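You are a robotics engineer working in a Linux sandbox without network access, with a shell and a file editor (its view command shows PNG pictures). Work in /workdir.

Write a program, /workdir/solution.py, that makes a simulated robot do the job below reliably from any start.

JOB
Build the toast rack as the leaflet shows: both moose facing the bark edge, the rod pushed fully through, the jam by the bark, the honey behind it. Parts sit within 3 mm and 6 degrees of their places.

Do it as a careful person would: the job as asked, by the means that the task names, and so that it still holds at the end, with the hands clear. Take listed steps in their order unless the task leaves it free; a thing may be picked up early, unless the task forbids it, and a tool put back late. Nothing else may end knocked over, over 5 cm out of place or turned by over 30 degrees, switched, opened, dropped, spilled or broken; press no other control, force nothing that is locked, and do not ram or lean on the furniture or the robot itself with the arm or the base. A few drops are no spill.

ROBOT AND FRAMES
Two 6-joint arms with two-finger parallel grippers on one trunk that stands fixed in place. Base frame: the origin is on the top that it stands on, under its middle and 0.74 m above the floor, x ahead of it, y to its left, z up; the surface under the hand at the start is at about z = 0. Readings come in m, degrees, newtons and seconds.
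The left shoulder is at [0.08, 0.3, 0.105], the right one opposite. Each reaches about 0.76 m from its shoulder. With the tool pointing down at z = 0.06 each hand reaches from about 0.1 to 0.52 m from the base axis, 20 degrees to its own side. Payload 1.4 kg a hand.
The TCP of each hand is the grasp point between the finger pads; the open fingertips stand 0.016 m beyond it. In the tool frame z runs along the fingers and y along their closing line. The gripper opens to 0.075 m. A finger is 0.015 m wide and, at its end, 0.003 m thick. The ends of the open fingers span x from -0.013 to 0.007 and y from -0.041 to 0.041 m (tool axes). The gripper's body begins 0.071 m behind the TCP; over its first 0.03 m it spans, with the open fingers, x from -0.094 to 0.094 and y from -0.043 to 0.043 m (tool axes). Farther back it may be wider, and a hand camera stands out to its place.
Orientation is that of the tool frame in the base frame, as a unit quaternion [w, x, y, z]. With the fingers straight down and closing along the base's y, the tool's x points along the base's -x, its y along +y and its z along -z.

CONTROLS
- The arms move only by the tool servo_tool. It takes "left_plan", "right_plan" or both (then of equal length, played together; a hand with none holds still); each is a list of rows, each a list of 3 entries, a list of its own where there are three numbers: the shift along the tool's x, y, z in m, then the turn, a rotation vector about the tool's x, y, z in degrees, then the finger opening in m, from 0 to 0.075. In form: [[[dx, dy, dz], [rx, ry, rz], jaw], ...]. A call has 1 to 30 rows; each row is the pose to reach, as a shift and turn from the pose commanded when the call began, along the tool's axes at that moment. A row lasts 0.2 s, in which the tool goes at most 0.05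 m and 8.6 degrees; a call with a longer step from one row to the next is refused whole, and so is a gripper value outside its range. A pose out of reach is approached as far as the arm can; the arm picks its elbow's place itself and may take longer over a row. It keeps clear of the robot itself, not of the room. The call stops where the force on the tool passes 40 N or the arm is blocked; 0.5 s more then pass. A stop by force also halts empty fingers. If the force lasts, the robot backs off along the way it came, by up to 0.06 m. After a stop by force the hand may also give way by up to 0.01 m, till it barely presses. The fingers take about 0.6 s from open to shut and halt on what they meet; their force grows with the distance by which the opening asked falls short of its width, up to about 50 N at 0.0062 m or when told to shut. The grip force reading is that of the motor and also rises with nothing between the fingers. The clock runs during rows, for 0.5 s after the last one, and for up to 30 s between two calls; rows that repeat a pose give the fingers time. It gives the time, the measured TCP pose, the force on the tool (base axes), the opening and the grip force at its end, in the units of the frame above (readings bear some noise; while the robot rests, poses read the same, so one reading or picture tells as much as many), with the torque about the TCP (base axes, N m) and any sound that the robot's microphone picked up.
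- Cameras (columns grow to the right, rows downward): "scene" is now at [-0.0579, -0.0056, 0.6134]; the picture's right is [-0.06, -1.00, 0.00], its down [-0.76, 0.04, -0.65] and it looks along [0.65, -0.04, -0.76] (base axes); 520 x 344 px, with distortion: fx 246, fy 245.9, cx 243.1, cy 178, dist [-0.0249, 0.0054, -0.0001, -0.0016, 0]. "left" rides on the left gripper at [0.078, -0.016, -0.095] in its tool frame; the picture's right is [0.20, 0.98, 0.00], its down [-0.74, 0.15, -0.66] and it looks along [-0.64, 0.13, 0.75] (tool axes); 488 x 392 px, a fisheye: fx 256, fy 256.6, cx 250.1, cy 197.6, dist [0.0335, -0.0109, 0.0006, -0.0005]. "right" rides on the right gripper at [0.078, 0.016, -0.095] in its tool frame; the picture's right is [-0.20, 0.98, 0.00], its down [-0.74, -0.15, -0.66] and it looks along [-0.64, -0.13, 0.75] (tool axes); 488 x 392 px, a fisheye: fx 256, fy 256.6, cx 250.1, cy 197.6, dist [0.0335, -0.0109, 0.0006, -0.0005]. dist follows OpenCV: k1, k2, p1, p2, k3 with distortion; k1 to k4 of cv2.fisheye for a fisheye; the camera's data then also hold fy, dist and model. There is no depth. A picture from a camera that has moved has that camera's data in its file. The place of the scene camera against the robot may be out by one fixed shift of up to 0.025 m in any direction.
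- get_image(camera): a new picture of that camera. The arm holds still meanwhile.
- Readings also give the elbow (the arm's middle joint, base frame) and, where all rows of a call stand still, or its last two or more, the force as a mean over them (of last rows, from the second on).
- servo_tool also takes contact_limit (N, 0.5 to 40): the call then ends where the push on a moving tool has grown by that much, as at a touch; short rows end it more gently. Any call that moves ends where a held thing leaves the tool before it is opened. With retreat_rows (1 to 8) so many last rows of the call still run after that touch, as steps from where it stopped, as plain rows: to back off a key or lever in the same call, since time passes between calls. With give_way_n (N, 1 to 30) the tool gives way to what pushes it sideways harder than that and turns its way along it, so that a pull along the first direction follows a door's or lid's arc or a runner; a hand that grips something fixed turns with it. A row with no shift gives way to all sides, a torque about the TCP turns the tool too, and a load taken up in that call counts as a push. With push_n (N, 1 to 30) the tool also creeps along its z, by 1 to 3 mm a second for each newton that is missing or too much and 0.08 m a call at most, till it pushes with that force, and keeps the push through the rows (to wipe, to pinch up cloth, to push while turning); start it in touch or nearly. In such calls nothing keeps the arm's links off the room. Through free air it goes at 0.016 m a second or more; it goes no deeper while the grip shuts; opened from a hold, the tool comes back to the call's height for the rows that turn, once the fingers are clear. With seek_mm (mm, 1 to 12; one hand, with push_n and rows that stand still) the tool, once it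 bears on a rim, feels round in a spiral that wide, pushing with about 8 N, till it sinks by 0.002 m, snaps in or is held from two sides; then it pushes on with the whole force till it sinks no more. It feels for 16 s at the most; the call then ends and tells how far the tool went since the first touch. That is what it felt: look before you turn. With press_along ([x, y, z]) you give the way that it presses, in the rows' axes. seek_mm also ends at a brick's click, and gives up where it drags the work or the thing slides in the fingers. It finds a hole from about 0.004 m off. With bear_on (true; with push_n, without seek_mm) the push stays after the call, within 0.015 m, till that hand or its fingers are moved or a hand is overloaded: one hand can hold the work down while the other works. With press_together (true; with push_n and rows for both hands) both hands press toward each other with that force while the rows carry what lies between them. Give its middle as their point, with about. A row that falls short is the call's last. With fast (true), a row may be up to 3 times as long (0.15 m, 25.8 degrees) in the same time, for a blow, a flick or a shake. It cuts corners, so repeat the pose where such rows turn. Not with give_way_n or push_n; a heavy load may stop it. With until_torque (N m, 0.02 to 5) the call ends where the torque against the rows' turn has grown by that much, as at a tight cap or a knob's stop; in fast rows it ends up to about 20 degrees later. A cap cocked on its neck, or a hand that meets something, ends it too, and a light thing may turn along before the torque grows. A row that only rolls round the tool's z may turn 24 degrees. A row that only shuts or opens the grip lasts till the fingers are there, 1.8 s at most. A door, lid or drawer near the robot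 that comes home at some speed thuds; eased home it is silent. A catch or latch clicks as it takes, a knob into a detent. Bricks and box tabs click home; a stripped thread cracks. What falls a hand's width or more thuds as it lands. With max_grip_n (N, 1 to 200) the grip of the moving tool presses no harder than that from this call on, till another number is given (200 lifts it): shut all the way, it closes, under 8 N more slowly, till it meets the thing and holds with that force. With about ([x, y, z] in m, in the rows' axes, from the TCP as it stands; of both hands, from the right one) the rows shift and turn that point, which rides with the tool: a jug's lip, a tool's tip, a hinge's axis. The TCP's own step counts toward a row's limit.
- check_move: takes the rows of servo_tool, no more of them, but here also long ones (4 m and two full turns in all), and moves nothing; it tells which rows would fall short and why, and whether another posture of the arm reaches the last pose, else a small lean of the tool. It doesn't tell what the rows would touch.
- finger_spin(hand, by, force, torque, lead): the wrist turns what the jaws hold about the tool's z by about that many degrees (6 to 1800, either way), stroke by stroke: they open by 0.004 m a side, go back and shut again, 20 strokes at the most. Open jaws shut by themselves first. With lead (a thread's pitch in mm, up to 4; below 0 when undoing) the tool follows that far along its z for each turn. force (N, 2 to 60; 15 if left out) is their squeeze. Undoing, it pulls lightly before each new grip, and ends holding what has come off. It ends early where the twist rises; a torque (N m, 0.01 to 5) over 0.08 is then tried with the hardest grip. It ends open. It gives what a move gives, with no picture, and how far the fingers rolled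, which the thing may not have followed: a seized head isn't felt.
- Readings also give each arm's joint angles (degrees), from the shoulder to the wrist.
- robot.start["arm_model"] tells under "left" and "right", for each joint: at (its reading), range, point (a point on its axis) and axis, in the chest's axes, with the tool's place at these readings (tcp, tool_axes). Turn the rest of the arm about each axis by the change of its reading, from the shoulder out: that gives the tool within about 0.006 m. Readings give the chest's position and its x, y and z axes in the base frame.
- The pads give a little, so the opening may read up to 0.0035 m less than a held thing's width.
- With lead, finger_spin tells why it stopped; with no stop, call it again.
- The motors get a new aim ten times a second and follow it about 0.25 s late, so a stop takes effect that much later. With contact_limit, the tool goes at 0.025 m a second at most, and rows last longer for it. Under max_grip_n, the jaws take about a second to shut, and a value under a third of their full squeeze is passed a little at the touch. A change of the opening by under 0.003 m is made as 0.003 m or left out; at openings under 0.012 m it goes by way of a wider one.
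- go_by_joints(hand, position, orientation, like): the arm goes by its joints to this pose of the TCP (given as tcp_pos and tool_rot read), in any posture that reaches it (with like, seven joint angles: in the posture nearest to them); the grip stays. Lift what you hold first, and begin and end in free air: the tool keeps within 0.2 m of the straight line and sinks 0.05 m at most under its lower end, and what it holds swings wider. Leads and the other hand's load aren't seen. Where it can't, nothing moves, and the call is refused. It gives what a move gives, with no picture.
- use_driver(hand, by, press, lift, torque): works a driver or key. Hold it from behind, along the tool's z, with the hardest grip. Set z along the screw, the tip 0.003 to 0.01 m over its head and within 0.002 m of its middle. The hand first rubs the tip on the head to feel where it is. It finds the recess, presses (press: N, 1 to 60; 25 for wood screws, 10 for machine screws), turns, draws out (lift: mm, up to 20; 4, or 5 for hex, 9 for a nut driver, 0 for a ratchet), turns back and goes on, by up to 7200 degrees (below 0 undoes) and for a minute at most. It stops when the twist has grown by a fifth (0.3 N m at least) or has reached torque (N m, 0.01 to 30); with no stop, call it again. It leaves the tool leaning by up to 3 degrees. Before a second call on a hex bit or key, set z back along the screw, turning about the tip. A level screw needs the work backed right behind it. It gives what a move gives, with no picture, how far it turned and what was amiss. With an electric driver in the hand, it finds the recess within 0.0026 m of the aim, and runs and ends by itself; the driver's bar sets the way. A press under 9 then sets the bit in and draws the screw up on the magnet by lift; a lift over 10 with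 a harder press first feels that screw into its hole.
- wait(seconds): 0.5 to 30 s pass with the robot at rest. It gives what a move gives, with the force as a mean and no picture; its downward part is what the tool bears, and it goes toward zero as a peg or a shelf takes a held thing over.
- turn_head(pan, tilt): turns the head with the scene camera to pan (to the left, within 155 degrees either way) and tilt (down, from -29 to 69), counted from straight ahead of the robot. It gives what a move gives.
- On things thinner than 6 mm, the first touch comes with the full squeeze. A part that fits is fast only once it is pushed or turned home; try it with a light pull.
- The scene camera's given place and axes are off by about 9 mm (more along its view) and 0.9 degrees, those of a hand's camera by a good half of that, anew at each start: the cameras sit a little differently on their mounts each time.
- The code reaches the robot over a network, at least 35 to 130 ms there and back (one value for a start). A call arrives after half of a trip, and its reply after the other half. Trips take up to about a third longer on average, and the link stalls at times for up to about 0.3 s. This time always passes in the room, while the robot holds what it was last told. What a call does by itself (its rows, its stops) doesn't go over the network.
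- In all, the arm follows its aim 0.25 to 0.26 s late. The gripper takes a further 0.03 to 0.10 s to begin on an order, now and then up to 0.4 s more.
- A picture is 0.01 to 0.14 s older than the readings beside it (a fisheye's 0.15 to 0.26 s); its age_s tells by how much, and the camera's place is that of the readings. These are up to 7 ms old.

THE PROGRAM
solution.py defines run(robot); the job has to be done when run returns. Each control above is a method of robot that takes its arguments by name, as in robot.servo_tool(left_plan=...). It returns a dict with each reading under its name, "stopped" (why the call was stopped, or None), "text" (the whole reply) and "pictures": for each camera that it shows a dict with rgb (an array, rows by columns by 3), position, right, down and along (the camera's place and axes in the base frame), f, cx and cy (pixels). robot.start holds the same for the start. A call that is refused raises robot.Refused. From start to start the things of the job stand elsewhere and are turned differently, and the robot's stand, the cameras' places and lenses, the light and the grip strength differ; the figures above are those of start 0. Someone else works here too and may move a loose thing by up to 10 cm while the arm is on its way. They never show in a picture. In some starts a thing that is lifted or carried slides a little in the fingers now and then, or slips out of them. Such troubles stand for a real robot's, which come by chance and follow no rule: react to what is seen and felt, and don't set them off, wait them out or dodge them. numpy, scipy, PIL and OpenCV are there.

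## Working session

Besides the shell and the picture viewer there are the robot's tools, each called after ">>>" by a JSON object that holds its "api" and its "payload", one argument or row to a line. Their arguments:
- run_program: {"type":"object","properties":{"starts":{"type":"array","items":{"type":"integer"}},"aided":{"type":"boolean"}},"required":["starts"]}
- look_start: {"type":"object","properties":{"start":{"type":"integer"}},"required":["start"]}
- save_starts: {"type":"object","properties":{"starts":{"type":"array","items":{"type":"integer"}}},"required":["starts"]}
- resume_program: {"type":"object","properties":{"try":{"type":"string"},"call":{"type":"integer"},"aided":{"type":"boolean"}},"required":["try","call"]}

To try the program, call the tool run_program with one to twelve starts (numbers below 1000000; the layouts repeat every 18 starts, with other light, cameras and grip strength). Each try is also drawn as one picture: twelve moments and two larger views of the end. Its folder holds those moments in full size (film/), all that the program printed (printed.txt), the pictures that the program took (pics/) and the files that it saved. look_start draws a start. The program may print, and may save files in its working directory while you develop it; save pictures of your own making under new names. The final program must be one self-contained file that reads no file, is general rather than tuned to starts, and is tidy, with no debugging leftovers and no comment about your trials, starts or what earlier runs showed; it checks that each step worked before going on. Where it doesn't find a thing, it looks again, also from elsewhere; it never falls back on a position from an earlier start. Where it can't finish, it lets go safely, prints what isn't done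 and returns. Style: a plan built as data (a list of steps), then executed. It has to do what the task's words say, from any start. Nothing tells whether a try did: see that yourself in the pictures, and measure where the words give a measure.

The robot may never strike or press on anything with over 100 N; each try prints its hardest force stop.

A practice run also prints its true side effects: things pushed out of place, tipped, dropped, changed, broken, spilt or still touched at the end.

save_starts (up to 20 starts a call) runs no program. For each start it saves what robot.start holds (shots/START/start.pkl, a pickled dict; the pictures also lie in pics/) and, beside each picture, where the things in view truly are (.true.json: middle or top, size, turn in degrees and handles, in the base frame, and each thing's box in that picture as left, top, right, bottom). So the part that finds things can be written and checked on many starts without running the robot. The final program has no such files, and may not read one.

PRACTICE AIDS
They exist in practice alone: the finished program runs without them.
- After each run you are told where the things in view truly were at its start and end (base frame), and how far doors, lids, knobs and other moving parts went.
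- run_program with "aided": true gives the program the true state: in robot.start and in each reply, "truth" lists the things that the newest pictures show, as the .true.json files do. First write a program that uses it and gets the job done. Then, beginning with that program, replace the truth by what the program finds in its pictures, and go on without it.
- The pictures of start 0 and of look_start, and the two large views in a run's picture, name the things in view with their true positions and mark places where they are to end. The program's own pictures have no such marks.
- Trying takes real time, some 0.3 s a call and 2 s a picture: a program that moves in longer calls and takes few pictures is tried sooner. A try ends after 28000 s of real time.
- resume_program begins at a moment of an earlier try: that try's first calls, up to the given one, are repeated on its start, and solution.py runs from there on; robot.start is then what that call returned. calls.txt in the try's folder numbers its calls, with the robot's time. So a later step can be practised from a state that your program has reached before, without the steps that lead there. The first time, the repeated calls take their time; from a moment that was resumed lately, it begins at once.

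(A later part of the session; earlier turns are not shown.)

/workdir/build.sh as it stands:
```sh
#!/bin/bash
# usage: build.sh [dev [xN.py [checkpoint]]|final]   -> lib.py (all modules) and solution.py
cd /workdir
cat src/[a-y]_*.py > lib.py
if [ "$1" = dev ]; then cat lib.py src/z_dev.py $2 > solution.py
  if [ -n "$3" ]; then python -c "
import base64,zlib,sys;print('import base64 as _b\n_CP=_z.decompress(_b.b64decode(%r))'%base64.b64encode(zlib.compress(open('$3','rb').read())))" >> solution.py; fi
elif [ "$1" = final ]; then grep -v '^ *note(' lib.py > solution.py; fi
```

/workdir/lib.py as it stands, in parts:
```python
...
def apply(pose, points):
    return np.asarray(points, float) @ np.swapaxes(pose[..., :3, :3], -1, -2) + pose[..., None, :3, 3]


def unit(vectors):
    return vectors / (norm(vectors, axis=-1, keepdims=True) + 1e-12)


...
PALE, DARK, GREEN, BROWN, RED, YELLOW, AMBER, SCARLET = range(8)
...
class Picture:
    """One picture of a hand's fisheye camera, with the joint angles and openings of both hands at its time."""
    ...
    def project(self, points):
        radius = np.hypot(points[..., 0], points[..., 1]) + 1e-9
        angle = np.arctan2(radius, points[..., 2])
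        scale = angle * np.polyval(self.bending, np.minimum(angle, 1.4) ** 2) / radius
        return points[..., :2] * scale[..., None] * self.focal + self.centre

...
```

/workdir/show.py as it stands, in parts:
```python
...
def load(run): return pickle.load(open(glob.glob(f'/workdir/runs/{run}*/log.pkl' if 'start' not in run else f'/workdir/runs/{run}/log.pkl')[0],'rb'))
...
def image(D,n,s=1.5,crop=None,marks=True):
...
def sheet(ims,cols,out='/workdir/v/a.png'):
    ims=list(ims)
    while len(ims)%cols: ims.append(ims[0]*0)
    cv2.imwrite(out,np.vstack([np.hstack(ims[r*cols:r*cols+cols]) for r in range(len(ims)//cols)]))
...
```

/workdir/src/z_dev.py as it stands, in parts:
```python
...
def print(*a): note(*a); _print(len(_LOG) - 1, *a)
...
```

View /workdir/v/a.png

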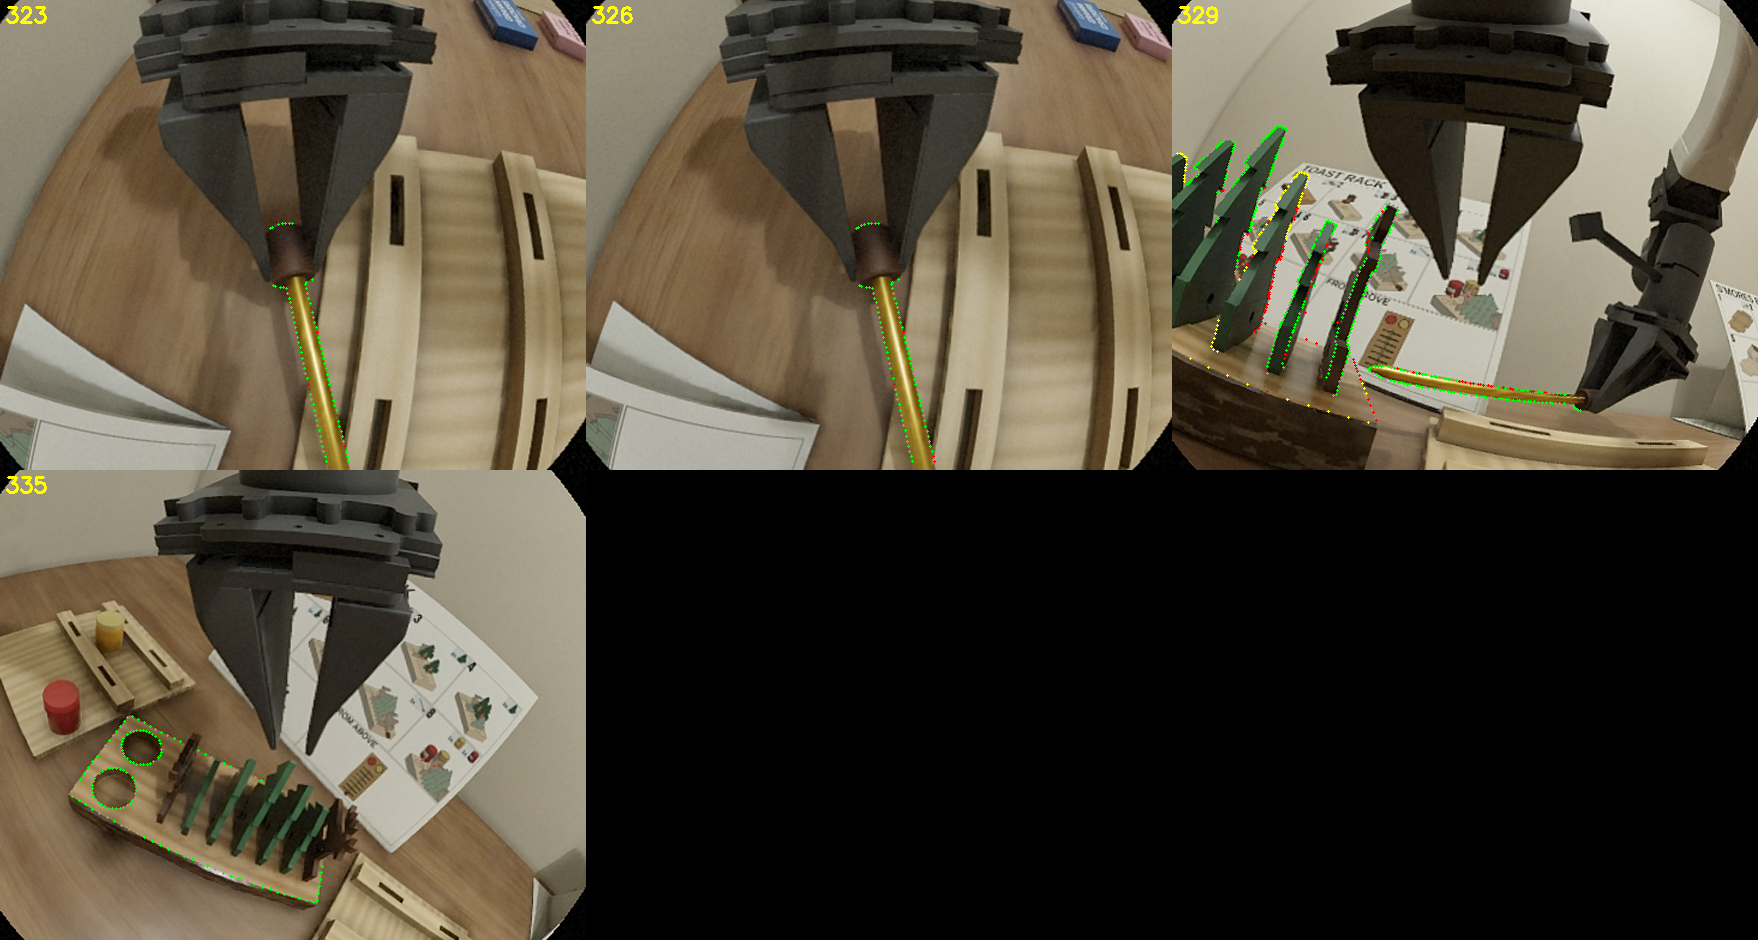

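```bash
cd /workdir && python show.py 025_start67 list 466 492 | grep -v "NO 0 0.00" | cut -c1-110; python show.py 025_start67 pics 473 476 479 483
```

```text
467 p467 r rod ok 82 0.91 m1 [ 0.  -0.5  0.1  0.7  0.2 -0. ]
470 p470 r rod ok 82 0.94 m0 [-0.1  0.3 -0.2  0.4  0.  -0. ]
473 p473 l block ok 53 0.91 m1 [-0.7 -0.9 -0.1 -0.1  0.  -0.1]
473 p473 l rod ok 66 0.59 m9 [-2.9  0.7 -2.  -0.8 -0.1  0.2]
473 p473 l first moose NO 24 0.73 m0 [ 0.   0.   0.1  0.  -0.  -0. ]
473 p473 l second moose ok 71 0.76 m0 [-0.1 -0.1 -0.   0.  -0.1 -0. ]
473 p473 l tall fir ok 67 1.00 m1 [ 0.1  0.   0.3  0.  -0.  -0. ]
473 p473 l first small fir ok 60 0.75 m0 [-0.   0.1  0.   0.  -0.   0. ]
473 p473 l second small fir ok 51 0.96 m0 [-0.1  0.   0.   0.   0.   0. ]
473 p473 l first medium fir ok 72 0.95 m0 [-0.1  0.   0.1 -0.   0.  -0. ]
473 p473 l second medium fir ok 34 0.94 m0 [-0.  -0.  -0.   0.   0.1 -0. ]
476 p476 l block ok 39 0.80 m0 [-0.4  0.1 -0.7  0.1  0.  -0. ]
476 p476 l rod ok 88 0.66 m2 [ 0.1 -1.1 -0.1 -0.5  0.   0. ]
476 p476 l first moose ok 53 1.00 m0 [-0.2 -0.1  0.1  0.   0.  -0. ]
476 p476 l second moose ok 108 0.93 m1 [-0.2 -0.1  0.1  0.   0.1 -0. ]
476 p476 l tall fir ok 48 0.94 m0 [ 0.1  0.   0.1  0.   0.  -0. ]
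476 p476 l first small fir NO 40 0.58 m0 [-0.  0. -0. -0.  0.  0.]
476 p476 l second small fir ok 34 0.89 m1 [-0.   0.   0.1 -0.  -0.1  0. ]
476 p476 l first medium fir ok 51 0.88 m0 [ 0.   0.1  0.1 -0.   0.  -0. ]
476 p476 l second medium fir ok 26 1.00 m0 [-0.  0. -0. -0. -0. -0.]
476 # helper ['block', 'rod', 'block', 'rod']
479 p479 l block ok 18 0.72 m0 [-0.1 -0.2 -0.1 -0.   0.  -0. ]
479 p479 l rod ok 107 0.77 m1 [ 0.2 -0.1 -0.5 -0.2 -0.  -0.1]
479 p479 l first moose ok 55 1.00 m0 [ 0.  -0.1  0.   0.   0.  -0. ]
479 p479 l second moose ok 108 0.93 m0 [-0.1  0.   0.1  0.   0.  -0. ]
479 p479 l tall fir ok 50 1.00 m0 [ 0.1 -0.   0.   0.  -0.  -0. ]
479 p479 l first small fir NO 42 0.58 m0 [-0. -0. -0. -0. -0.  0.]
479 p479 l second small fir ok 33 0.92 m1 [-0.1  0.   0.1 -0.  -0.1  0. ]
479 p479 l first medium fir ok 50 0.88 m0 [-0.  0.  0. -0.  0.  0.]
479 p479 l second medium fir ok 26 0.96 m0 [-0.  0. -0. -0. -0. -0.]
479 # rod [ 0.2 -0.2 -1.1 -0.3 -0.1 -0.2]
483 # rod 20 6.29 [3.5, -5.8, 0.3]
484 # Setback at 'thread the rod through the panels': the rod caught on a panel
490 p490 l second moose ok 101 0.94 m2 [ 1.2  1.7 -0.3  0.2  0.1  0.2]
```

View /workdir/v/a.png

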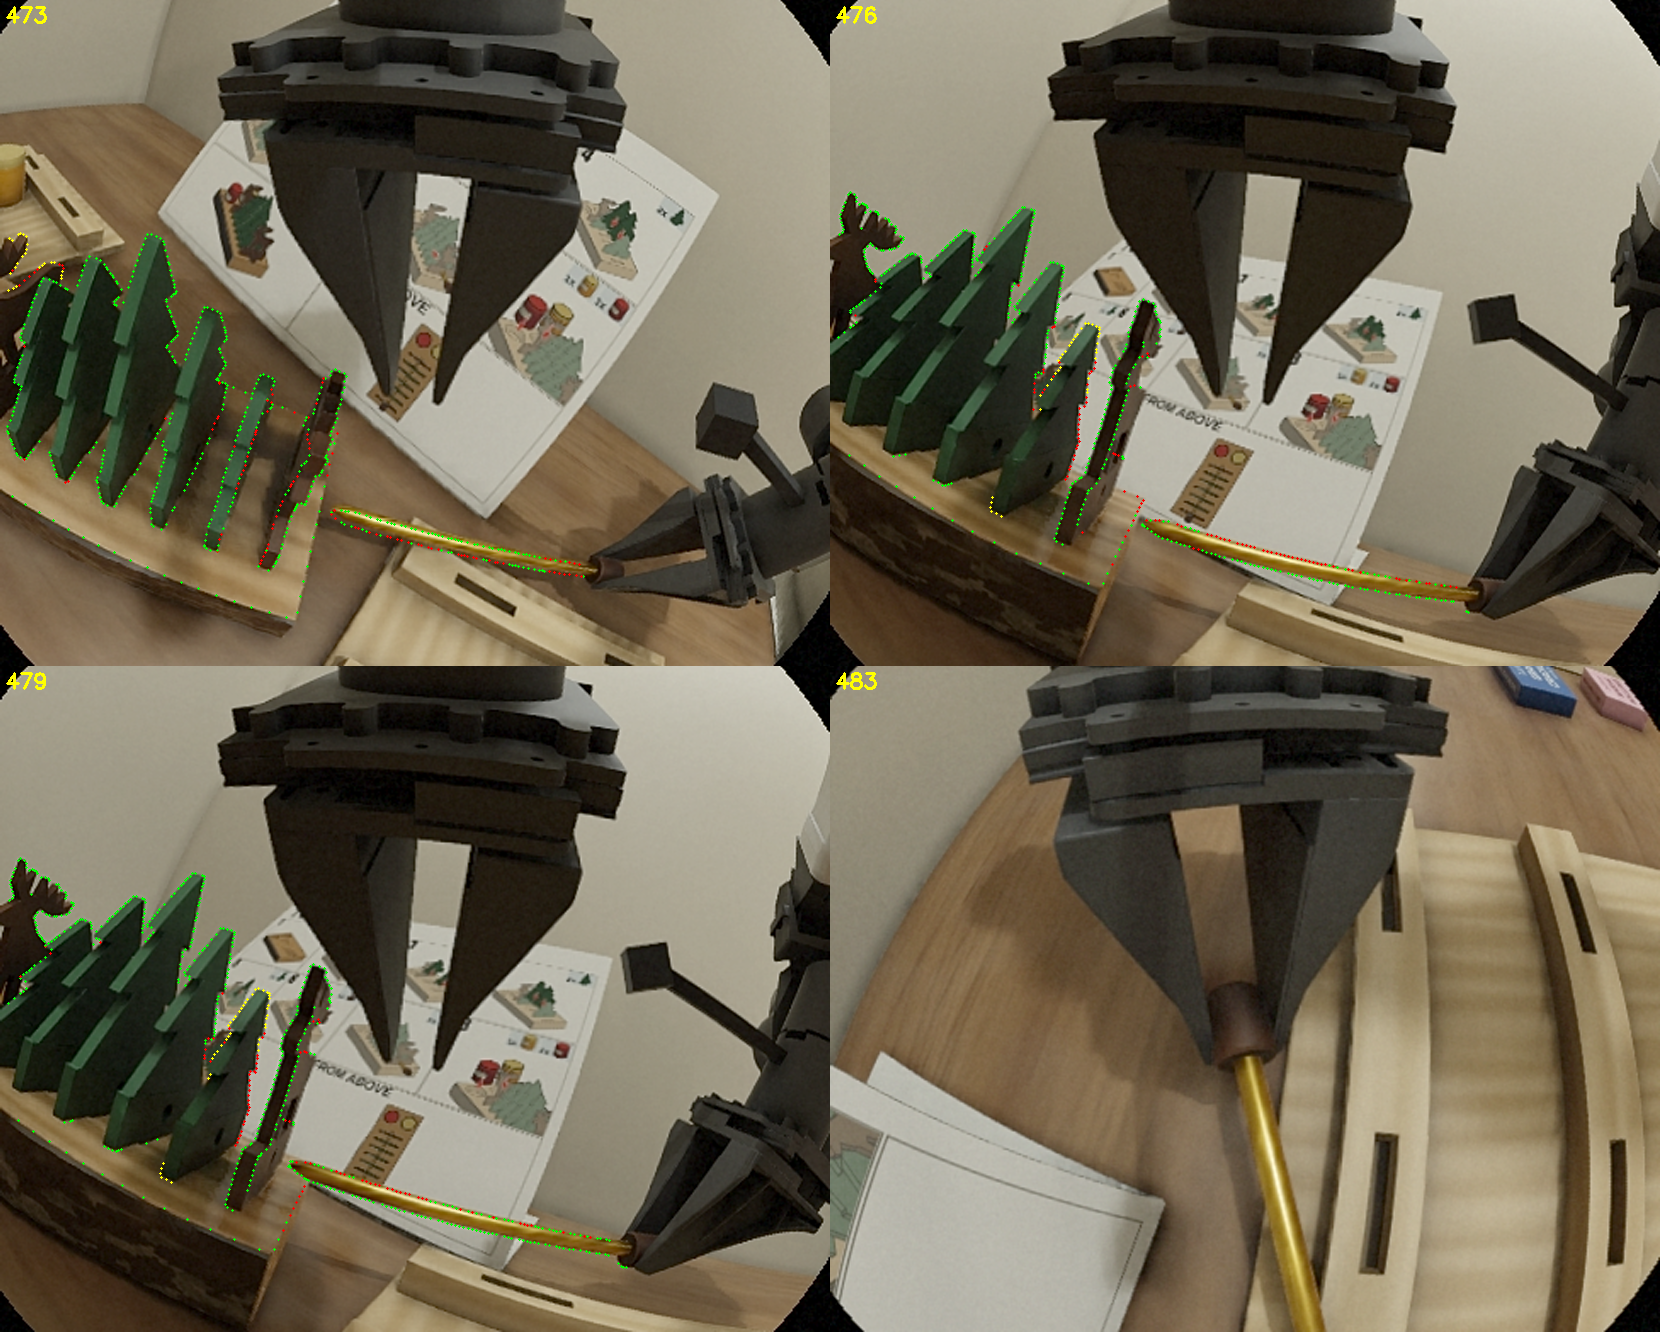

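```bash
cd /workdir && cat > t25.py <<'E'
from show import *
D=load('025_start67')
ims=[image(D,473,6,crop=(170,275,380,370)),image(D,479,6,crop=(150,270,380,365))[:, :1260],image(D,532,6,crop=(150,270,380,365))[:, :1260]]
cv2.imwrite('v/a.png',np.vstack(ims))
E
python t25.py; python show.py 025_start67 list 523 540 | grep -v "NO 0 0.00" | grep "rod\|block\|second moose" | cut -c1-110
```

```text
526 p526 r rod ok 84 0.93 m1 [ 0.  -0.  -0.1  0.8  0.2 -0. ]
529 p529 r rod ok 80 0.93 m0 [-0.   0.  -0.   0.3  0.  -0. ]
532 p532 l block ok 16 0.55 m2 [ 0.8  1.3 -0.6  0.2  0.   0.2]
532 p532 l rod ok 94 0.80 m6 [-2.3 -0.6 -1.4 -1.4 -0.2  0.1]
532 p532 l second moose ok 97 0.87 m12 [-0.5  0.9  0.3 -0.2  0.1  0.1]
532 # helper ['block', 'rod']
535 p535 l block ok 17 0.63 m0 [-0.   0.2 -0.2  0.   0.   0. ]
535 p535 l rod ok 101 0.82 m3 [-1.  -0.3 -0.2 -0.2 -0.2  0.1]
535 p535 l second moose ok 97 0.88 m2 [ 0.   0.3 -0.  -0.   0.   0. ]
535 # rod [-1.2  0.3 -0.1 -0.3 -0.1 -0.1]
539 # rod 20 19.97 [1.6, -0.3, -0.4]
```

View /workdir/v/a.png

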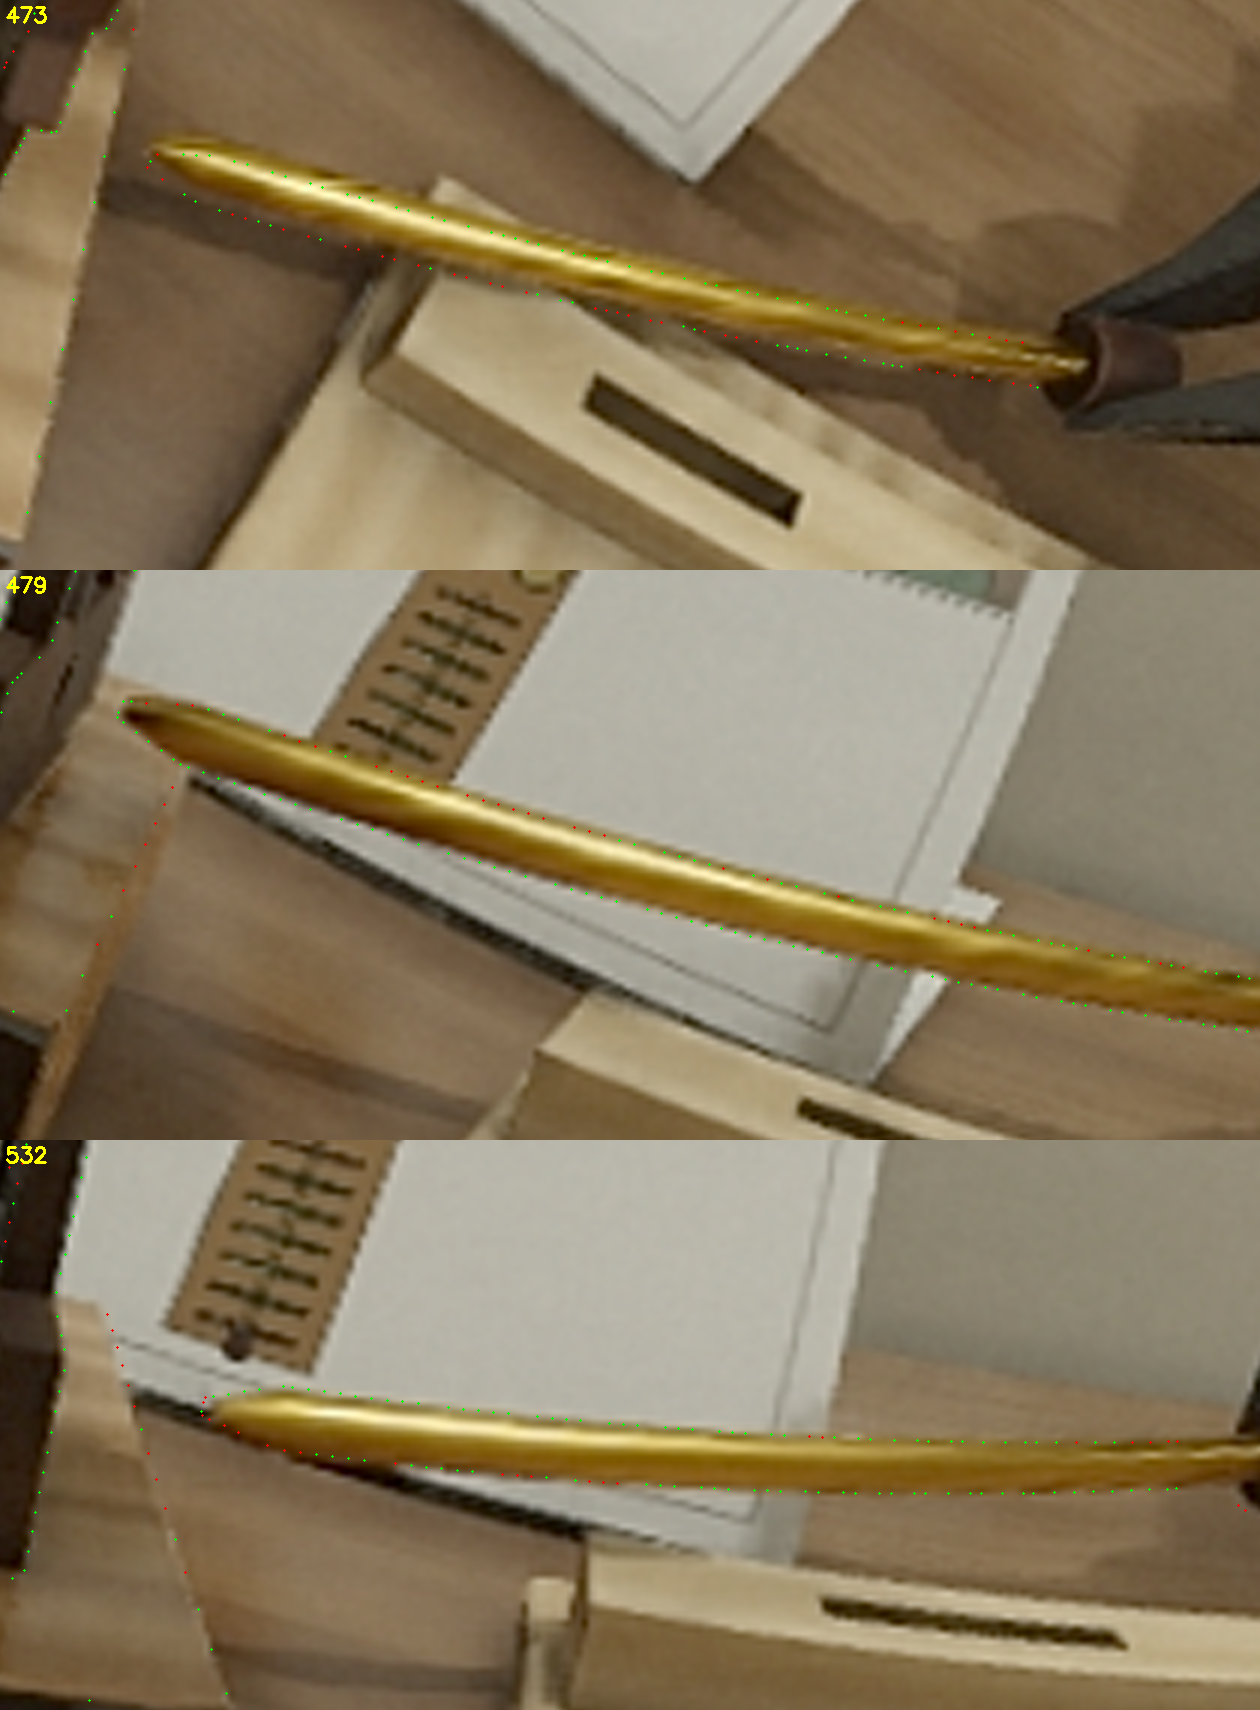

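```bash
cd /workdir && ./build.sh && cat > t26.py <<'E'
"""centre offsets of logged rod fits, by tone"""
import glob,pickle,sys
from lib import *
np.set_printoptions(precision=1,suppress=True,linewidth=200)
out=[]
for f in sorted(glob.glob('runs/02[2-5]_*/log.pkl')):
    D=pickle.load(open(f,'rb'))
    for e in D['ev']:
        if e['kind']=='fit' and e['name']=='rod' and e['ok'] and not e['trial']:
            data=D['log'][e['pic']][2]['pictures'][e['hand']]
            out.append((f[5:-8],e['pic'],e['hand'],data,e['joints'],e['gap'],e['pose'],e['fit'],e['sd'],e['px']))
    print(f[5:-8],sum('caught' in e.get('text','') for e in D['ev']),sum('block did not' in e.get('text','') for e in D['ev']),[len(e['text'].split('rod'))-1 for e in D['ev'] if e.get('text','').startswith('helper')][:3],end=' | ')
pickle.dump(out,open('rods.pkl','wb')); print(len(out))
E
python t26.py
```

```text
023_start47 0 0 [] | 023_start53 0 0 [] | 023_start55 0 0 [] | 025_start56 0 0 [2] | 025_start57 0 0 [] | 025_start58 0 0 [2] | 025_start59 0 0 [2] | 025_start60 0 0 [2] | 025_start61 0 0 [2] | 025_start62 0 0 [2] | 025_start63 0 0 [2] | 025_start64 0 1 [1, 1] | 025_start65 0 0 [2] | 025_start66 0 0 [2] | 025_start67 1 11 [1, 1, 1] | 207
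```

```bash
cd /workdir && ls runs | sed 's/_.*//' | uniq -c | tr '\n' ' '; cat > t27.py <<'E'
import pickle
from lib import *
np.set_printoptions(precision=1,suppress=True,linewidth=200)
R=pickle.load(open('rods.pkl','rb'))
res=[]
for run,n,hand,data,joints,gaps,pose,fit,sd,px in R:
    p=Picture(data,hand,joints,gaps)
    zs=np.arange(10,160,4.); ax=np.c_[0*zs,0*zs,zs]; c=p.project(apply(pose,ax)); d=unit(p.project(apply(pose,ax+(0,0,1)))-c); nr=d[:,::-1]*(-1,1)
    dist=norm(apply(pose,ax),axis=1); w=3.8/dist*256
    keep=norm(c[:,None]-px,axis=-1).min(1)<w+2.5
    if keep.sum()<12: continue
    t=np.arange(-2.6,2.61,.04); L=c[keep]+nr[keep]*w[keep,None]*t[:,None,None]
    tone=p.tone(np.full(keep.sum(),AMBER),L); k=np.minimum(tone,np.percentile(tone[np.abs(t)<.8],30,axis=0))
    g=np.gradient(cv2.GaussianBlur(k.astype('f4'),(5,1),0),axis=0)
    def edge(side):
        m=np.maximum(-g*side,0)**2*((t*side>0.2)&(t*side<2))[:,None]; return (m*t[:,None]).sum(0)/(m.sum(0)+1e-12)
    a,b=edge(1),edge(-1); res.append((np.median((a+b)/2)*3.8,np.median(a-b)/2*3.8,fit[3],np.median(dist),run,n,hand))
A=np.array([r[:4] for r in res]); print(len(A),'abs centre mm pct',np.percentile(abs(A[:,0]),[50,75,90,97]).round(2).tolist(),'radius',np.percentile(A[:,1],[10,50,90]).round(2).tolist())
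for r in sorted(res,key=lambda r:-abs(r[0]))[:14]: print(np.round(r[:4],2).tolist(),*r[4:])
E
python t27.py
```

```text
      1 002       1 003       2 004       1 005       2 006       2 007       2 008       2 009       1 010       1 011       2 012       1 013       1 014       8 015       4 016       6 017       1 018       1 019       6 020      12 021       1 022       3 023      12 025 169 abs centre mm pct [0.15, 0.34, 0.58, 0.8] radius [3.36, 3.89, 4.37]
[1.22, 4.14, 0.59, 256.36] 025_start67 473 left
[-1.11, 4.52, 0.85, 200.24] 025_start66 345 left
[-0.91, 3.89, 0.98, 210.53] 025_start56 369 left
[-0.83, 4.28, 0.83, 211.6] 025_start61 358 left
[-0.82, 3.94, 0.91, 211.43] 025_start56 372 left
[-0.8, 3.89, 0.88, 214.24] 025_start56 366 left
[-0.78, 4.3, 0.73, 197.84] 025_start66 351 left
[-0.71, 4.24, 0.83, 213.0] 025_start61 352 left
[-0.71, 3.52, 0.86, 209.74] 025_start63 380 left
[-0.68, 4.06, 0.78, 223.2] 025_start66 342 left
[-0.67, 4.78, 0.58, 198.32] 025_start56 363 left
[-0.65, 3.36, 0.9, 212.9] 025_start63 377 left
[-0.61, 4.36, 0.92, 221.85] 025_start61 349 left
[-0.61, 3.75, 0.71, 200.17] 025_start59 367 left
```

```bash
cd /workdir && python show.py 025_start67 list 553 616 | grep -v "NO 0 0.00" | grep -v " fir " | cut -c1-110; python show.py 025_start67 pics 584 587 616 722
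```

```text
556 p556 r block ok 19 1.00 m2 [-2.4  0.5  0.1  0.   0.1  0.3]
556 p556 r rod ok 77 0.89 m4 [ 0.8 -0.  -0.3  0.1 -0.1 -0.1]
556 p556 r second moose NO 12 0.86 m0 [-0.   0.  -0.1 -0.   0.  -0. ]
559 p559 r block ok 18 1.00 m8 [-0.2  1.6  0.6  0.  -0.1  0.2]
559 p559 r second moose ok 16 0.89 m1 [ 0.1 -0.  -0.1 -0.   0.  -0. ]
560 # push 6.0 [ 0.9 -1.   4. ]
565 p565 r rod ok 28 0.85 m2 [-0.6  0.4  2.8 -0.4 -0.6  0. ]
565 p565 r second moose ok 109 0.87 m9 [ 1.2  2.4  0.3  0.1 -0.1  0.2]
565 # pushed ['rod'] [-0.7  0.5  0.3 -0.3 -0.3 -0. ]
568 p568 r block ok 73 0.90 m5 [-2.1 -0.4 -2.9 -0.2  0.4  0.1]
568 p568 r second moose ok 109 0.84 m7 [ 0.3 -0.6  0.3 -0.   0.1  0. ]
568 # pushed ['rod', 'block'] [-0.6  0.5  0.3 -0.3 -0.3 -0. ]
568 # take jam 0.79 left [ 0.  0. 20.] [ 0.  0. -1.] 42.6 block
573 p573 l jam ok 67 0.83 m5 [-2.3  1.   1.   0.   0.4 -0. ]
573 p573 l block ok 119 0.98 m11 [-0.5  2.4 -1.9  0.4  0.1 -0.1]
573 p573 l first moose ok 35 0.83 m0 [ 0.   0.   0.2  0.  -0.  -0. ]
573 # before ['jam']
576 p576 l jam ok 75 0.70 m7 [-1.1  1.4  0.1  0.2  0.3  0. ]
576 p576 l block ok 106 0.98 m1 [ 0.6  0.1  0.1 -0.   0.   0.2]
576 p576 l first moose ok 21 0.95 m0 [ 0.  -0.   0.1 -0.  -0.  -0. ]
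576 # at ['jam'] [ 0.1 -1.6 -0.3  0.3 -0.1  0.1]
579 p579 l jam ok 80 0.73 m4 [-0.2  0.5  0.3  0.   0.1 -0. ]
579 p579 l block ok 107 1.00 m1 [ 0.   0.1  0.2 -0.  -0.   0. ]
579 p579 l first moose ok 20 0.95 m1 [ 0.  -0.   0.1 -0.  -0.  -0. ]
579 # at ['jam'] [ 0.4 -0.5 -0.   0.2 -0.1 -0. ]
580 # shut 41.0
584 p584 l block ok 57 0.86 m5 [-3.   0.4 -0.3  0.1  0.3 -0.3]
584 p584 l jam ok 27 0.53 m29 [  2.7   0.9   2.8   6.2 -18.    0.1]
584 p584 l first moose NO 62 0.61 m3 [-0.1 -0.3  0.4 -0.1  0.1 -0.1]
584 # way in ['block', 'jam']
587 p587 l block ok 45 0.73 m3 [ 0.6  1.2 -0.1  0.2 -0.   0.2]
587 p587 l first moose NO 50 0.44 m3 [ 0.1  0.2  0.2 -0.1  0.  -0.1]
587 # hover 0 0 [-0.1  0.9 -0.5  0.1 -0.1 -0.3]
588 # STOP 7 (left hand): the force on the tool changed by as much as w []
588 # down 1.84 [0.1, 1.4, -0.8]
589 # height 8.84
594 p594 l first moose NO 33 0.46 m18 [-1.   5.7 -5.   1.1  0.4  0.3]
597 p597 r first moose ok 80 0.92 m0 [-0.8  0.7 -0.3  0.1  0.1  0.1]
600 p597 r jam ok 40 0.91 m9 [-3.  -0.3 -2.4 -5.6 16.3  0.2]
600 p600 r jam ok 41 1.00 m6 [-0.5 -3.4  0.2 -0.   0.3 -0.2]
600 p597 r jam NO 9 0.14 m33 [-22.3 -10.2  -9.7  -2.8   7.3  -0. ]
600 p600 r jam NO 21 0.28 m34 [-23.1  -4.5  10.5  -1.1   4.7  -0.5]
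600 p597 r jam NO 18 0.29 m19 [-15.9  -4.2   0.1   1.7  -4.7  -0.2]
600 p600 r jam NO 3 0.08 m1 [-2.8 -0.7  0.  -1.1  3.3 -0. ]
600 p597 r jam NO 10 0.23 m5 [-2.  -1.1 -0.6 -4.2 12.   0.1]
600 p600 r jam NO 14 0.30 m9 [-5.7 -1.6  1.3 -5.7 16.6  0.1]
600 p597 r jam NO 26 0.62 m65 [ -8.7  -0.8   2.4 -15.1  44.3   0.2]
600 p600 r jam NO 10 0.16 m15 [-14.   -2.6   8.8  -3.8  11.    0.2]
600 p597 r jam ok 37 0.88 m21 [-6.2 -1.6 -1.  -8.8 25.6  0.2]
600 p600 r jam ok 45 1.00 m6 [-0.4 -3.4  0.2 -0.   0.3 -0.2]
600 p597 r jam ok 41 0.89 m3 [ 0.2  0.7 -3.1 -2.4  7.1  0.1]
600 p600 r jam ok 44 1.00 m5 [-0.3 -3.   0.4  0.1  0.  -0.2]
600 p597 r jam ok 29 0.71 m5 [  6.3   2.7  -0.5   4.2 -11.2   0. ]
600 p600 r jam ok 45 1.00 m5 [ 0.  -2.5 -1.4  0.3 -0.2 -0.1]
600 p597 r jam ok 37 0.84 m29 [ 13.1   4.9  -0.3  10.7 -29.9  -0.2]
600 p600 r jam ok 43 1.00 m5 [-0.3 -3.4  1.   0.2 -0.3 -0.5]
600 p597 r jam NO 7 0.13 m9 [10.3  2.2  6.3  3.4 -9.5 -0.1]
600 p600 r jam NO 12 0.23 m14 [ 15.9   4.    4.7   3.8 -10.2   0.1]
600 p597 r jam NO 7 0.14 m15 [ 13.7   3.    4.    6.4 -17.5  -0.2]
600 p600 r jam NO 3 0.06 m3 [ 6.5  1.6  4.7  0.8 -2.2  0.1]
600 # second opinion True [-0.5 -0.3 -0.5  0.4 -1.6  0.2]
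604 p604 l block ok 53 0.74 m2 [-1.7  1.2 -0.5  0.2  0.1 -0.2]
604 p604 l jam ok 33 0.59 m19 [  2.5   0.7   2.4   5.3 -14.7   0. ]
604 p604 l first moose NO 59 0.60 m3 [-0.1 -0.2  0.4 -0.2  0.  -0.1]
604 # way in ['block', 'jam']
607 p607 l block ok 44 0.79 m2 [ 0.1  1.  -0.3  0.2  0.1  0.1]
607 p607 l first moose NO 51 0.48 m2 [ 0.   0.2  0.1 -0.1 -0.  -0. ]
607 # hover 0 0 [ 0.4  1.7 -0.2  0.1 -0.8  0.2]
610 p610 l block ok 48 0.89 m1 [ 0.4  0.3  0.2  0.  -0.   0.1]
610 p610 l first moose NO 46 0.44 m3 [ 0.1  0.2  0.1 -0.1  0.  -0. ]
610 # hover 0 0 [-0.5  0.4 -1.1 -0.   0.4 -0.2]
611 # STOP 7 (left hand): the force on the tool changed by as much as w []
611 # down 1.81 [0.2, 2.0, 1.3]
612 # STOP 2 (left hand): it sank and bears again, or is held from two  []
612 # height 4.01
616 p616 l jam NO 13 0.26 m15 [-0.5  3.6  2.3  2.2  1.9 -0.1]
616 p616 l block ok 61 0.90 m1 [-0.9  0.5 -0.   0.1  0.1 -0.1]
616 p616 l first moose NO 45 0.52 m1 [-0.1 -0.1  0.3 -0.1 -0.  -0.1]
616 # placed jam [] [ 0.  0.  0.  0. -0.  0.]
```

View /workdir/v/a.png

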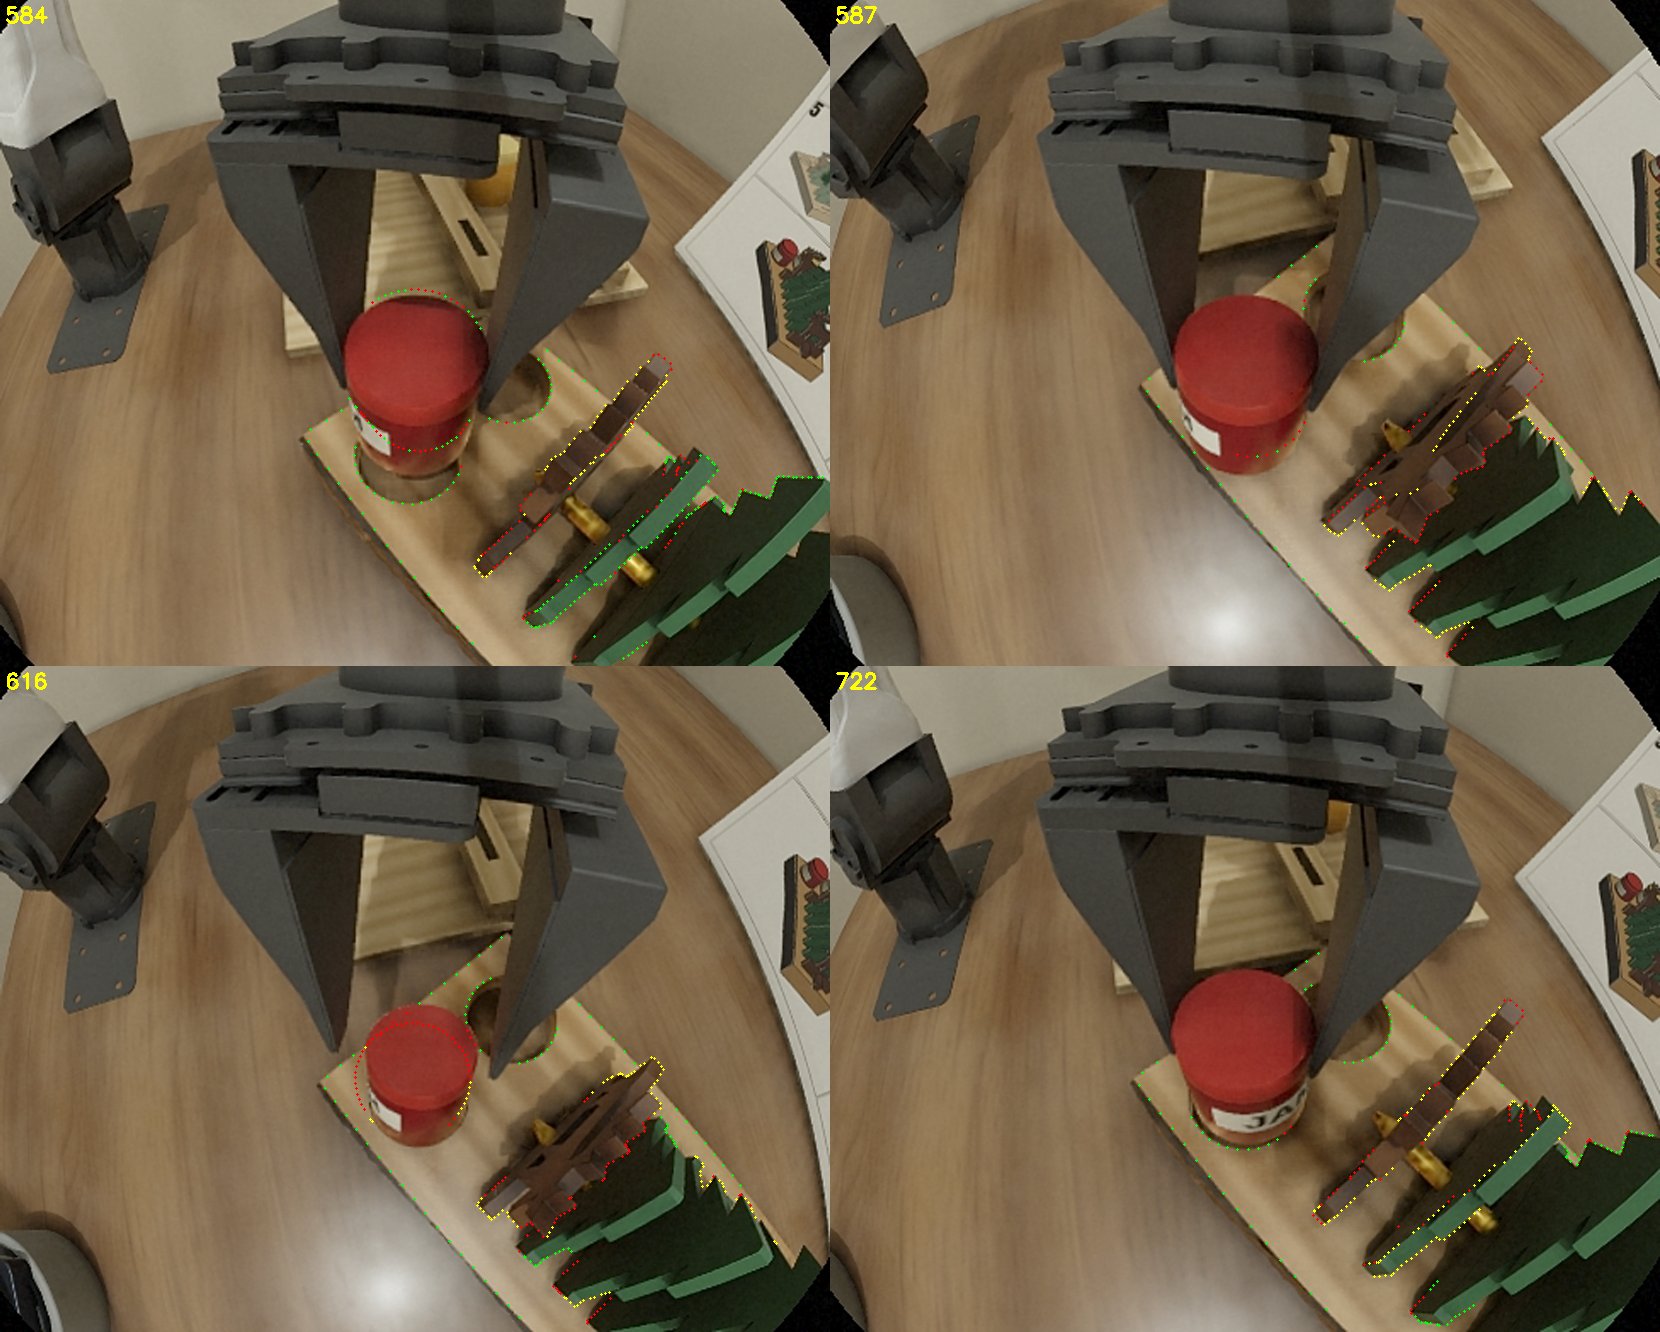

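```bash
cd /workdir && cat > t28.py <<'E'
import glob,pickle,numpy as np,collections
S=collections.defaultdict(list)
for f in sorted(glob.glob('runs/02[0-5]_*/log.pkl')):
    D=pickle.load(open(f,'rb')); ev=D['ev']
    for i,e in enumerate(ev):
        if e.get('text','').startswith('way in'):
            fits=[x for x in ev[max(i-16,0):i] if x['kind']=='fit' and x['pic']==e['n']]
            if len(fits)<2: continue
            x=fits[1]; nxt=next((y['text'] for y in ev[i:] if y.get('text','').startswith('down')),'down -1')
            S[x['name'].split()[-1]].append((x['fit'][3],x['fit'][2],x['maha'],np.degrees(np.linalg.norm(x['fit'][0][3:])),float(nxt.split()[1]),bool(x['ok']),f[5:-8],e['n']))
for k,v in S.items():
    print(k,len(v),'share pct',np.percentile([a[0] for a in v],[5,25,50,75]).round(2),'not ok',sum(not a[5] for a in v),'miss',sum(a[4]<8 for a in v))
    for a in sorted(v):
        if k in('jam','honey') and (a[0]<.72 or a[3]>5 or a[4]<8): print('   ',np.round(a[:5],2).tolist(),*a[5:])
E
python t28.py
```

```text
moose 112 share pct [0.48 0.74 0.81 0.87] not ok 8 miss 42
fir 221 share pct [0.7  0.78 0.82 0.85] not ok 3 miss 75
jam 35 share pct [0.53 0.61 0.69 0.73] not ok 1 miss 15
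    [0.49, 35.0, 3.83, 4.22, 4.42] False 021_start46 560
    [0.52, 37.0, 2.75, 5.23, 4.42] True 021_start46 572
    [0.53, 27.0, 28.87, 19.07, 1.84] True 025_start67 584
    [0.54, 37.0, 5.58, 4.78, 4.89] True 021_start46 593
    [0.55, 40.0, 0.95, 1.91, 2.33] True 020_start38 468
    [0.58, 43.0, 0.31, 0.12, 14.5] True 025_start64 460
    [0.59, 33.0, 18.73, 15.61, 1.81] True 025_start67 604
    [0.6, 43.0, 0.27, 0.6, 15.09] True 021_start55 1667
    [0.6, 43.0, 1.23, 0.27, 14.94] True 020_start39 390
    [0.62, 48.0, 0.83, 1.82, 14.56] True 021_start50 389
    [0.62, 47.0, 0.52, 0.5, 3.83] True 021_start49 444
    [0.65, 37.0, 18.29, 15.95, 3.13] True 025_start67 652
    [0.65, 45.0, 2.67, 3.75, 4.01] True 025_start60 474
    [0.65, 36.0, 6.2, 6.55, 2.05] True 025_start59 422
    [0.68, 52.0, 0.35, 1.45, 14.95] True 025_start56 421
    [0.68, 51.0, 1.04, 0.31, 15.0] True 021_start52 609
    [0.69, 51.0, 2.49, 1.99, 2.62] True 021_start52 586
    [0.69, 52.0, 2.6, 2.08, 14.59] True 025_start62 354
    [0.7, 39.0, 15.66, 14.88, 2.75] True 025_start67 676
    [0.7, 51.0, 3.77, 3.67, 2.47] True 021_start48 790
    [0.7, 50.0, 1.41, 2.35, 2.81] True 021_start48 813
    [0.71, 53.0, 2.3, 2.19, 14.55] True 025_start61 404
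    [0.71, 61.0, 0.57, 0.61, 14.69] True 021_start53 468
    [0.71, 52.0, 2.53, 4.67, 15.94] True 025_start67 716
    [0.72, 51.0, 0.11, 0.5, 15.53] True 025_start58 363
    [0.73, 54.0, 2.66, 1.49, 4.18] True 020_start40 363
honey 28 share pct [0.43 0.69 0.73 0.8 ] not ok 2 miss 2
    [0.31, 11.0, 3.68, 3.99, 13.13] False 021_start52 642
    [0.35, 13.0, 3.33, 0.01, 13.13] False 021_start52 630
    [0.56, 40.0, 0.08, 0.05, 16.07] True 020_start39 410
    [0.61, 46.0, 1.25, 1.3, 14.81] True 021_start48 834
    [0.63, 49.0, 3.36, 3.11, 15.29] True 020_start41 456
    [0.68, 50.0, 0.51, 0.43, 15.31] True 020_start42 407
    [0.69, 60.0, 1.32, 0.79, 13.77] True 021_start53 489
    [0.69, 49.0, 0.24, 0.56, 15.36] True 020_start38 489
    [0.7, 53.0, 0.52, 0.52, 3.54] True 021_start54 402
    [0.7, 52.0, 0.06, 0.64, 15.19] True 025_start64 480
    [0.71, 53.0, 0.42, 1.13, 14.44] True 021_start46 618
    [0.79, 67.0, 2.94, 0.99, 2.88] True 021_start51 468
```

```bash
cd /workdir && cat > t25.py <<'E'
from show import *
L=[('025_start60',474),('025_start59',422),('025_start67',584),('021_start48',790),('021_start46',572),('025_start56',421),('025_start67',579),('025_start67',573)]
sheet([image(load(r),n,3.6,crop=(185,155,310,300)) for r,n in L],4)
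E
python t25.py
```

```text
(no output)
```

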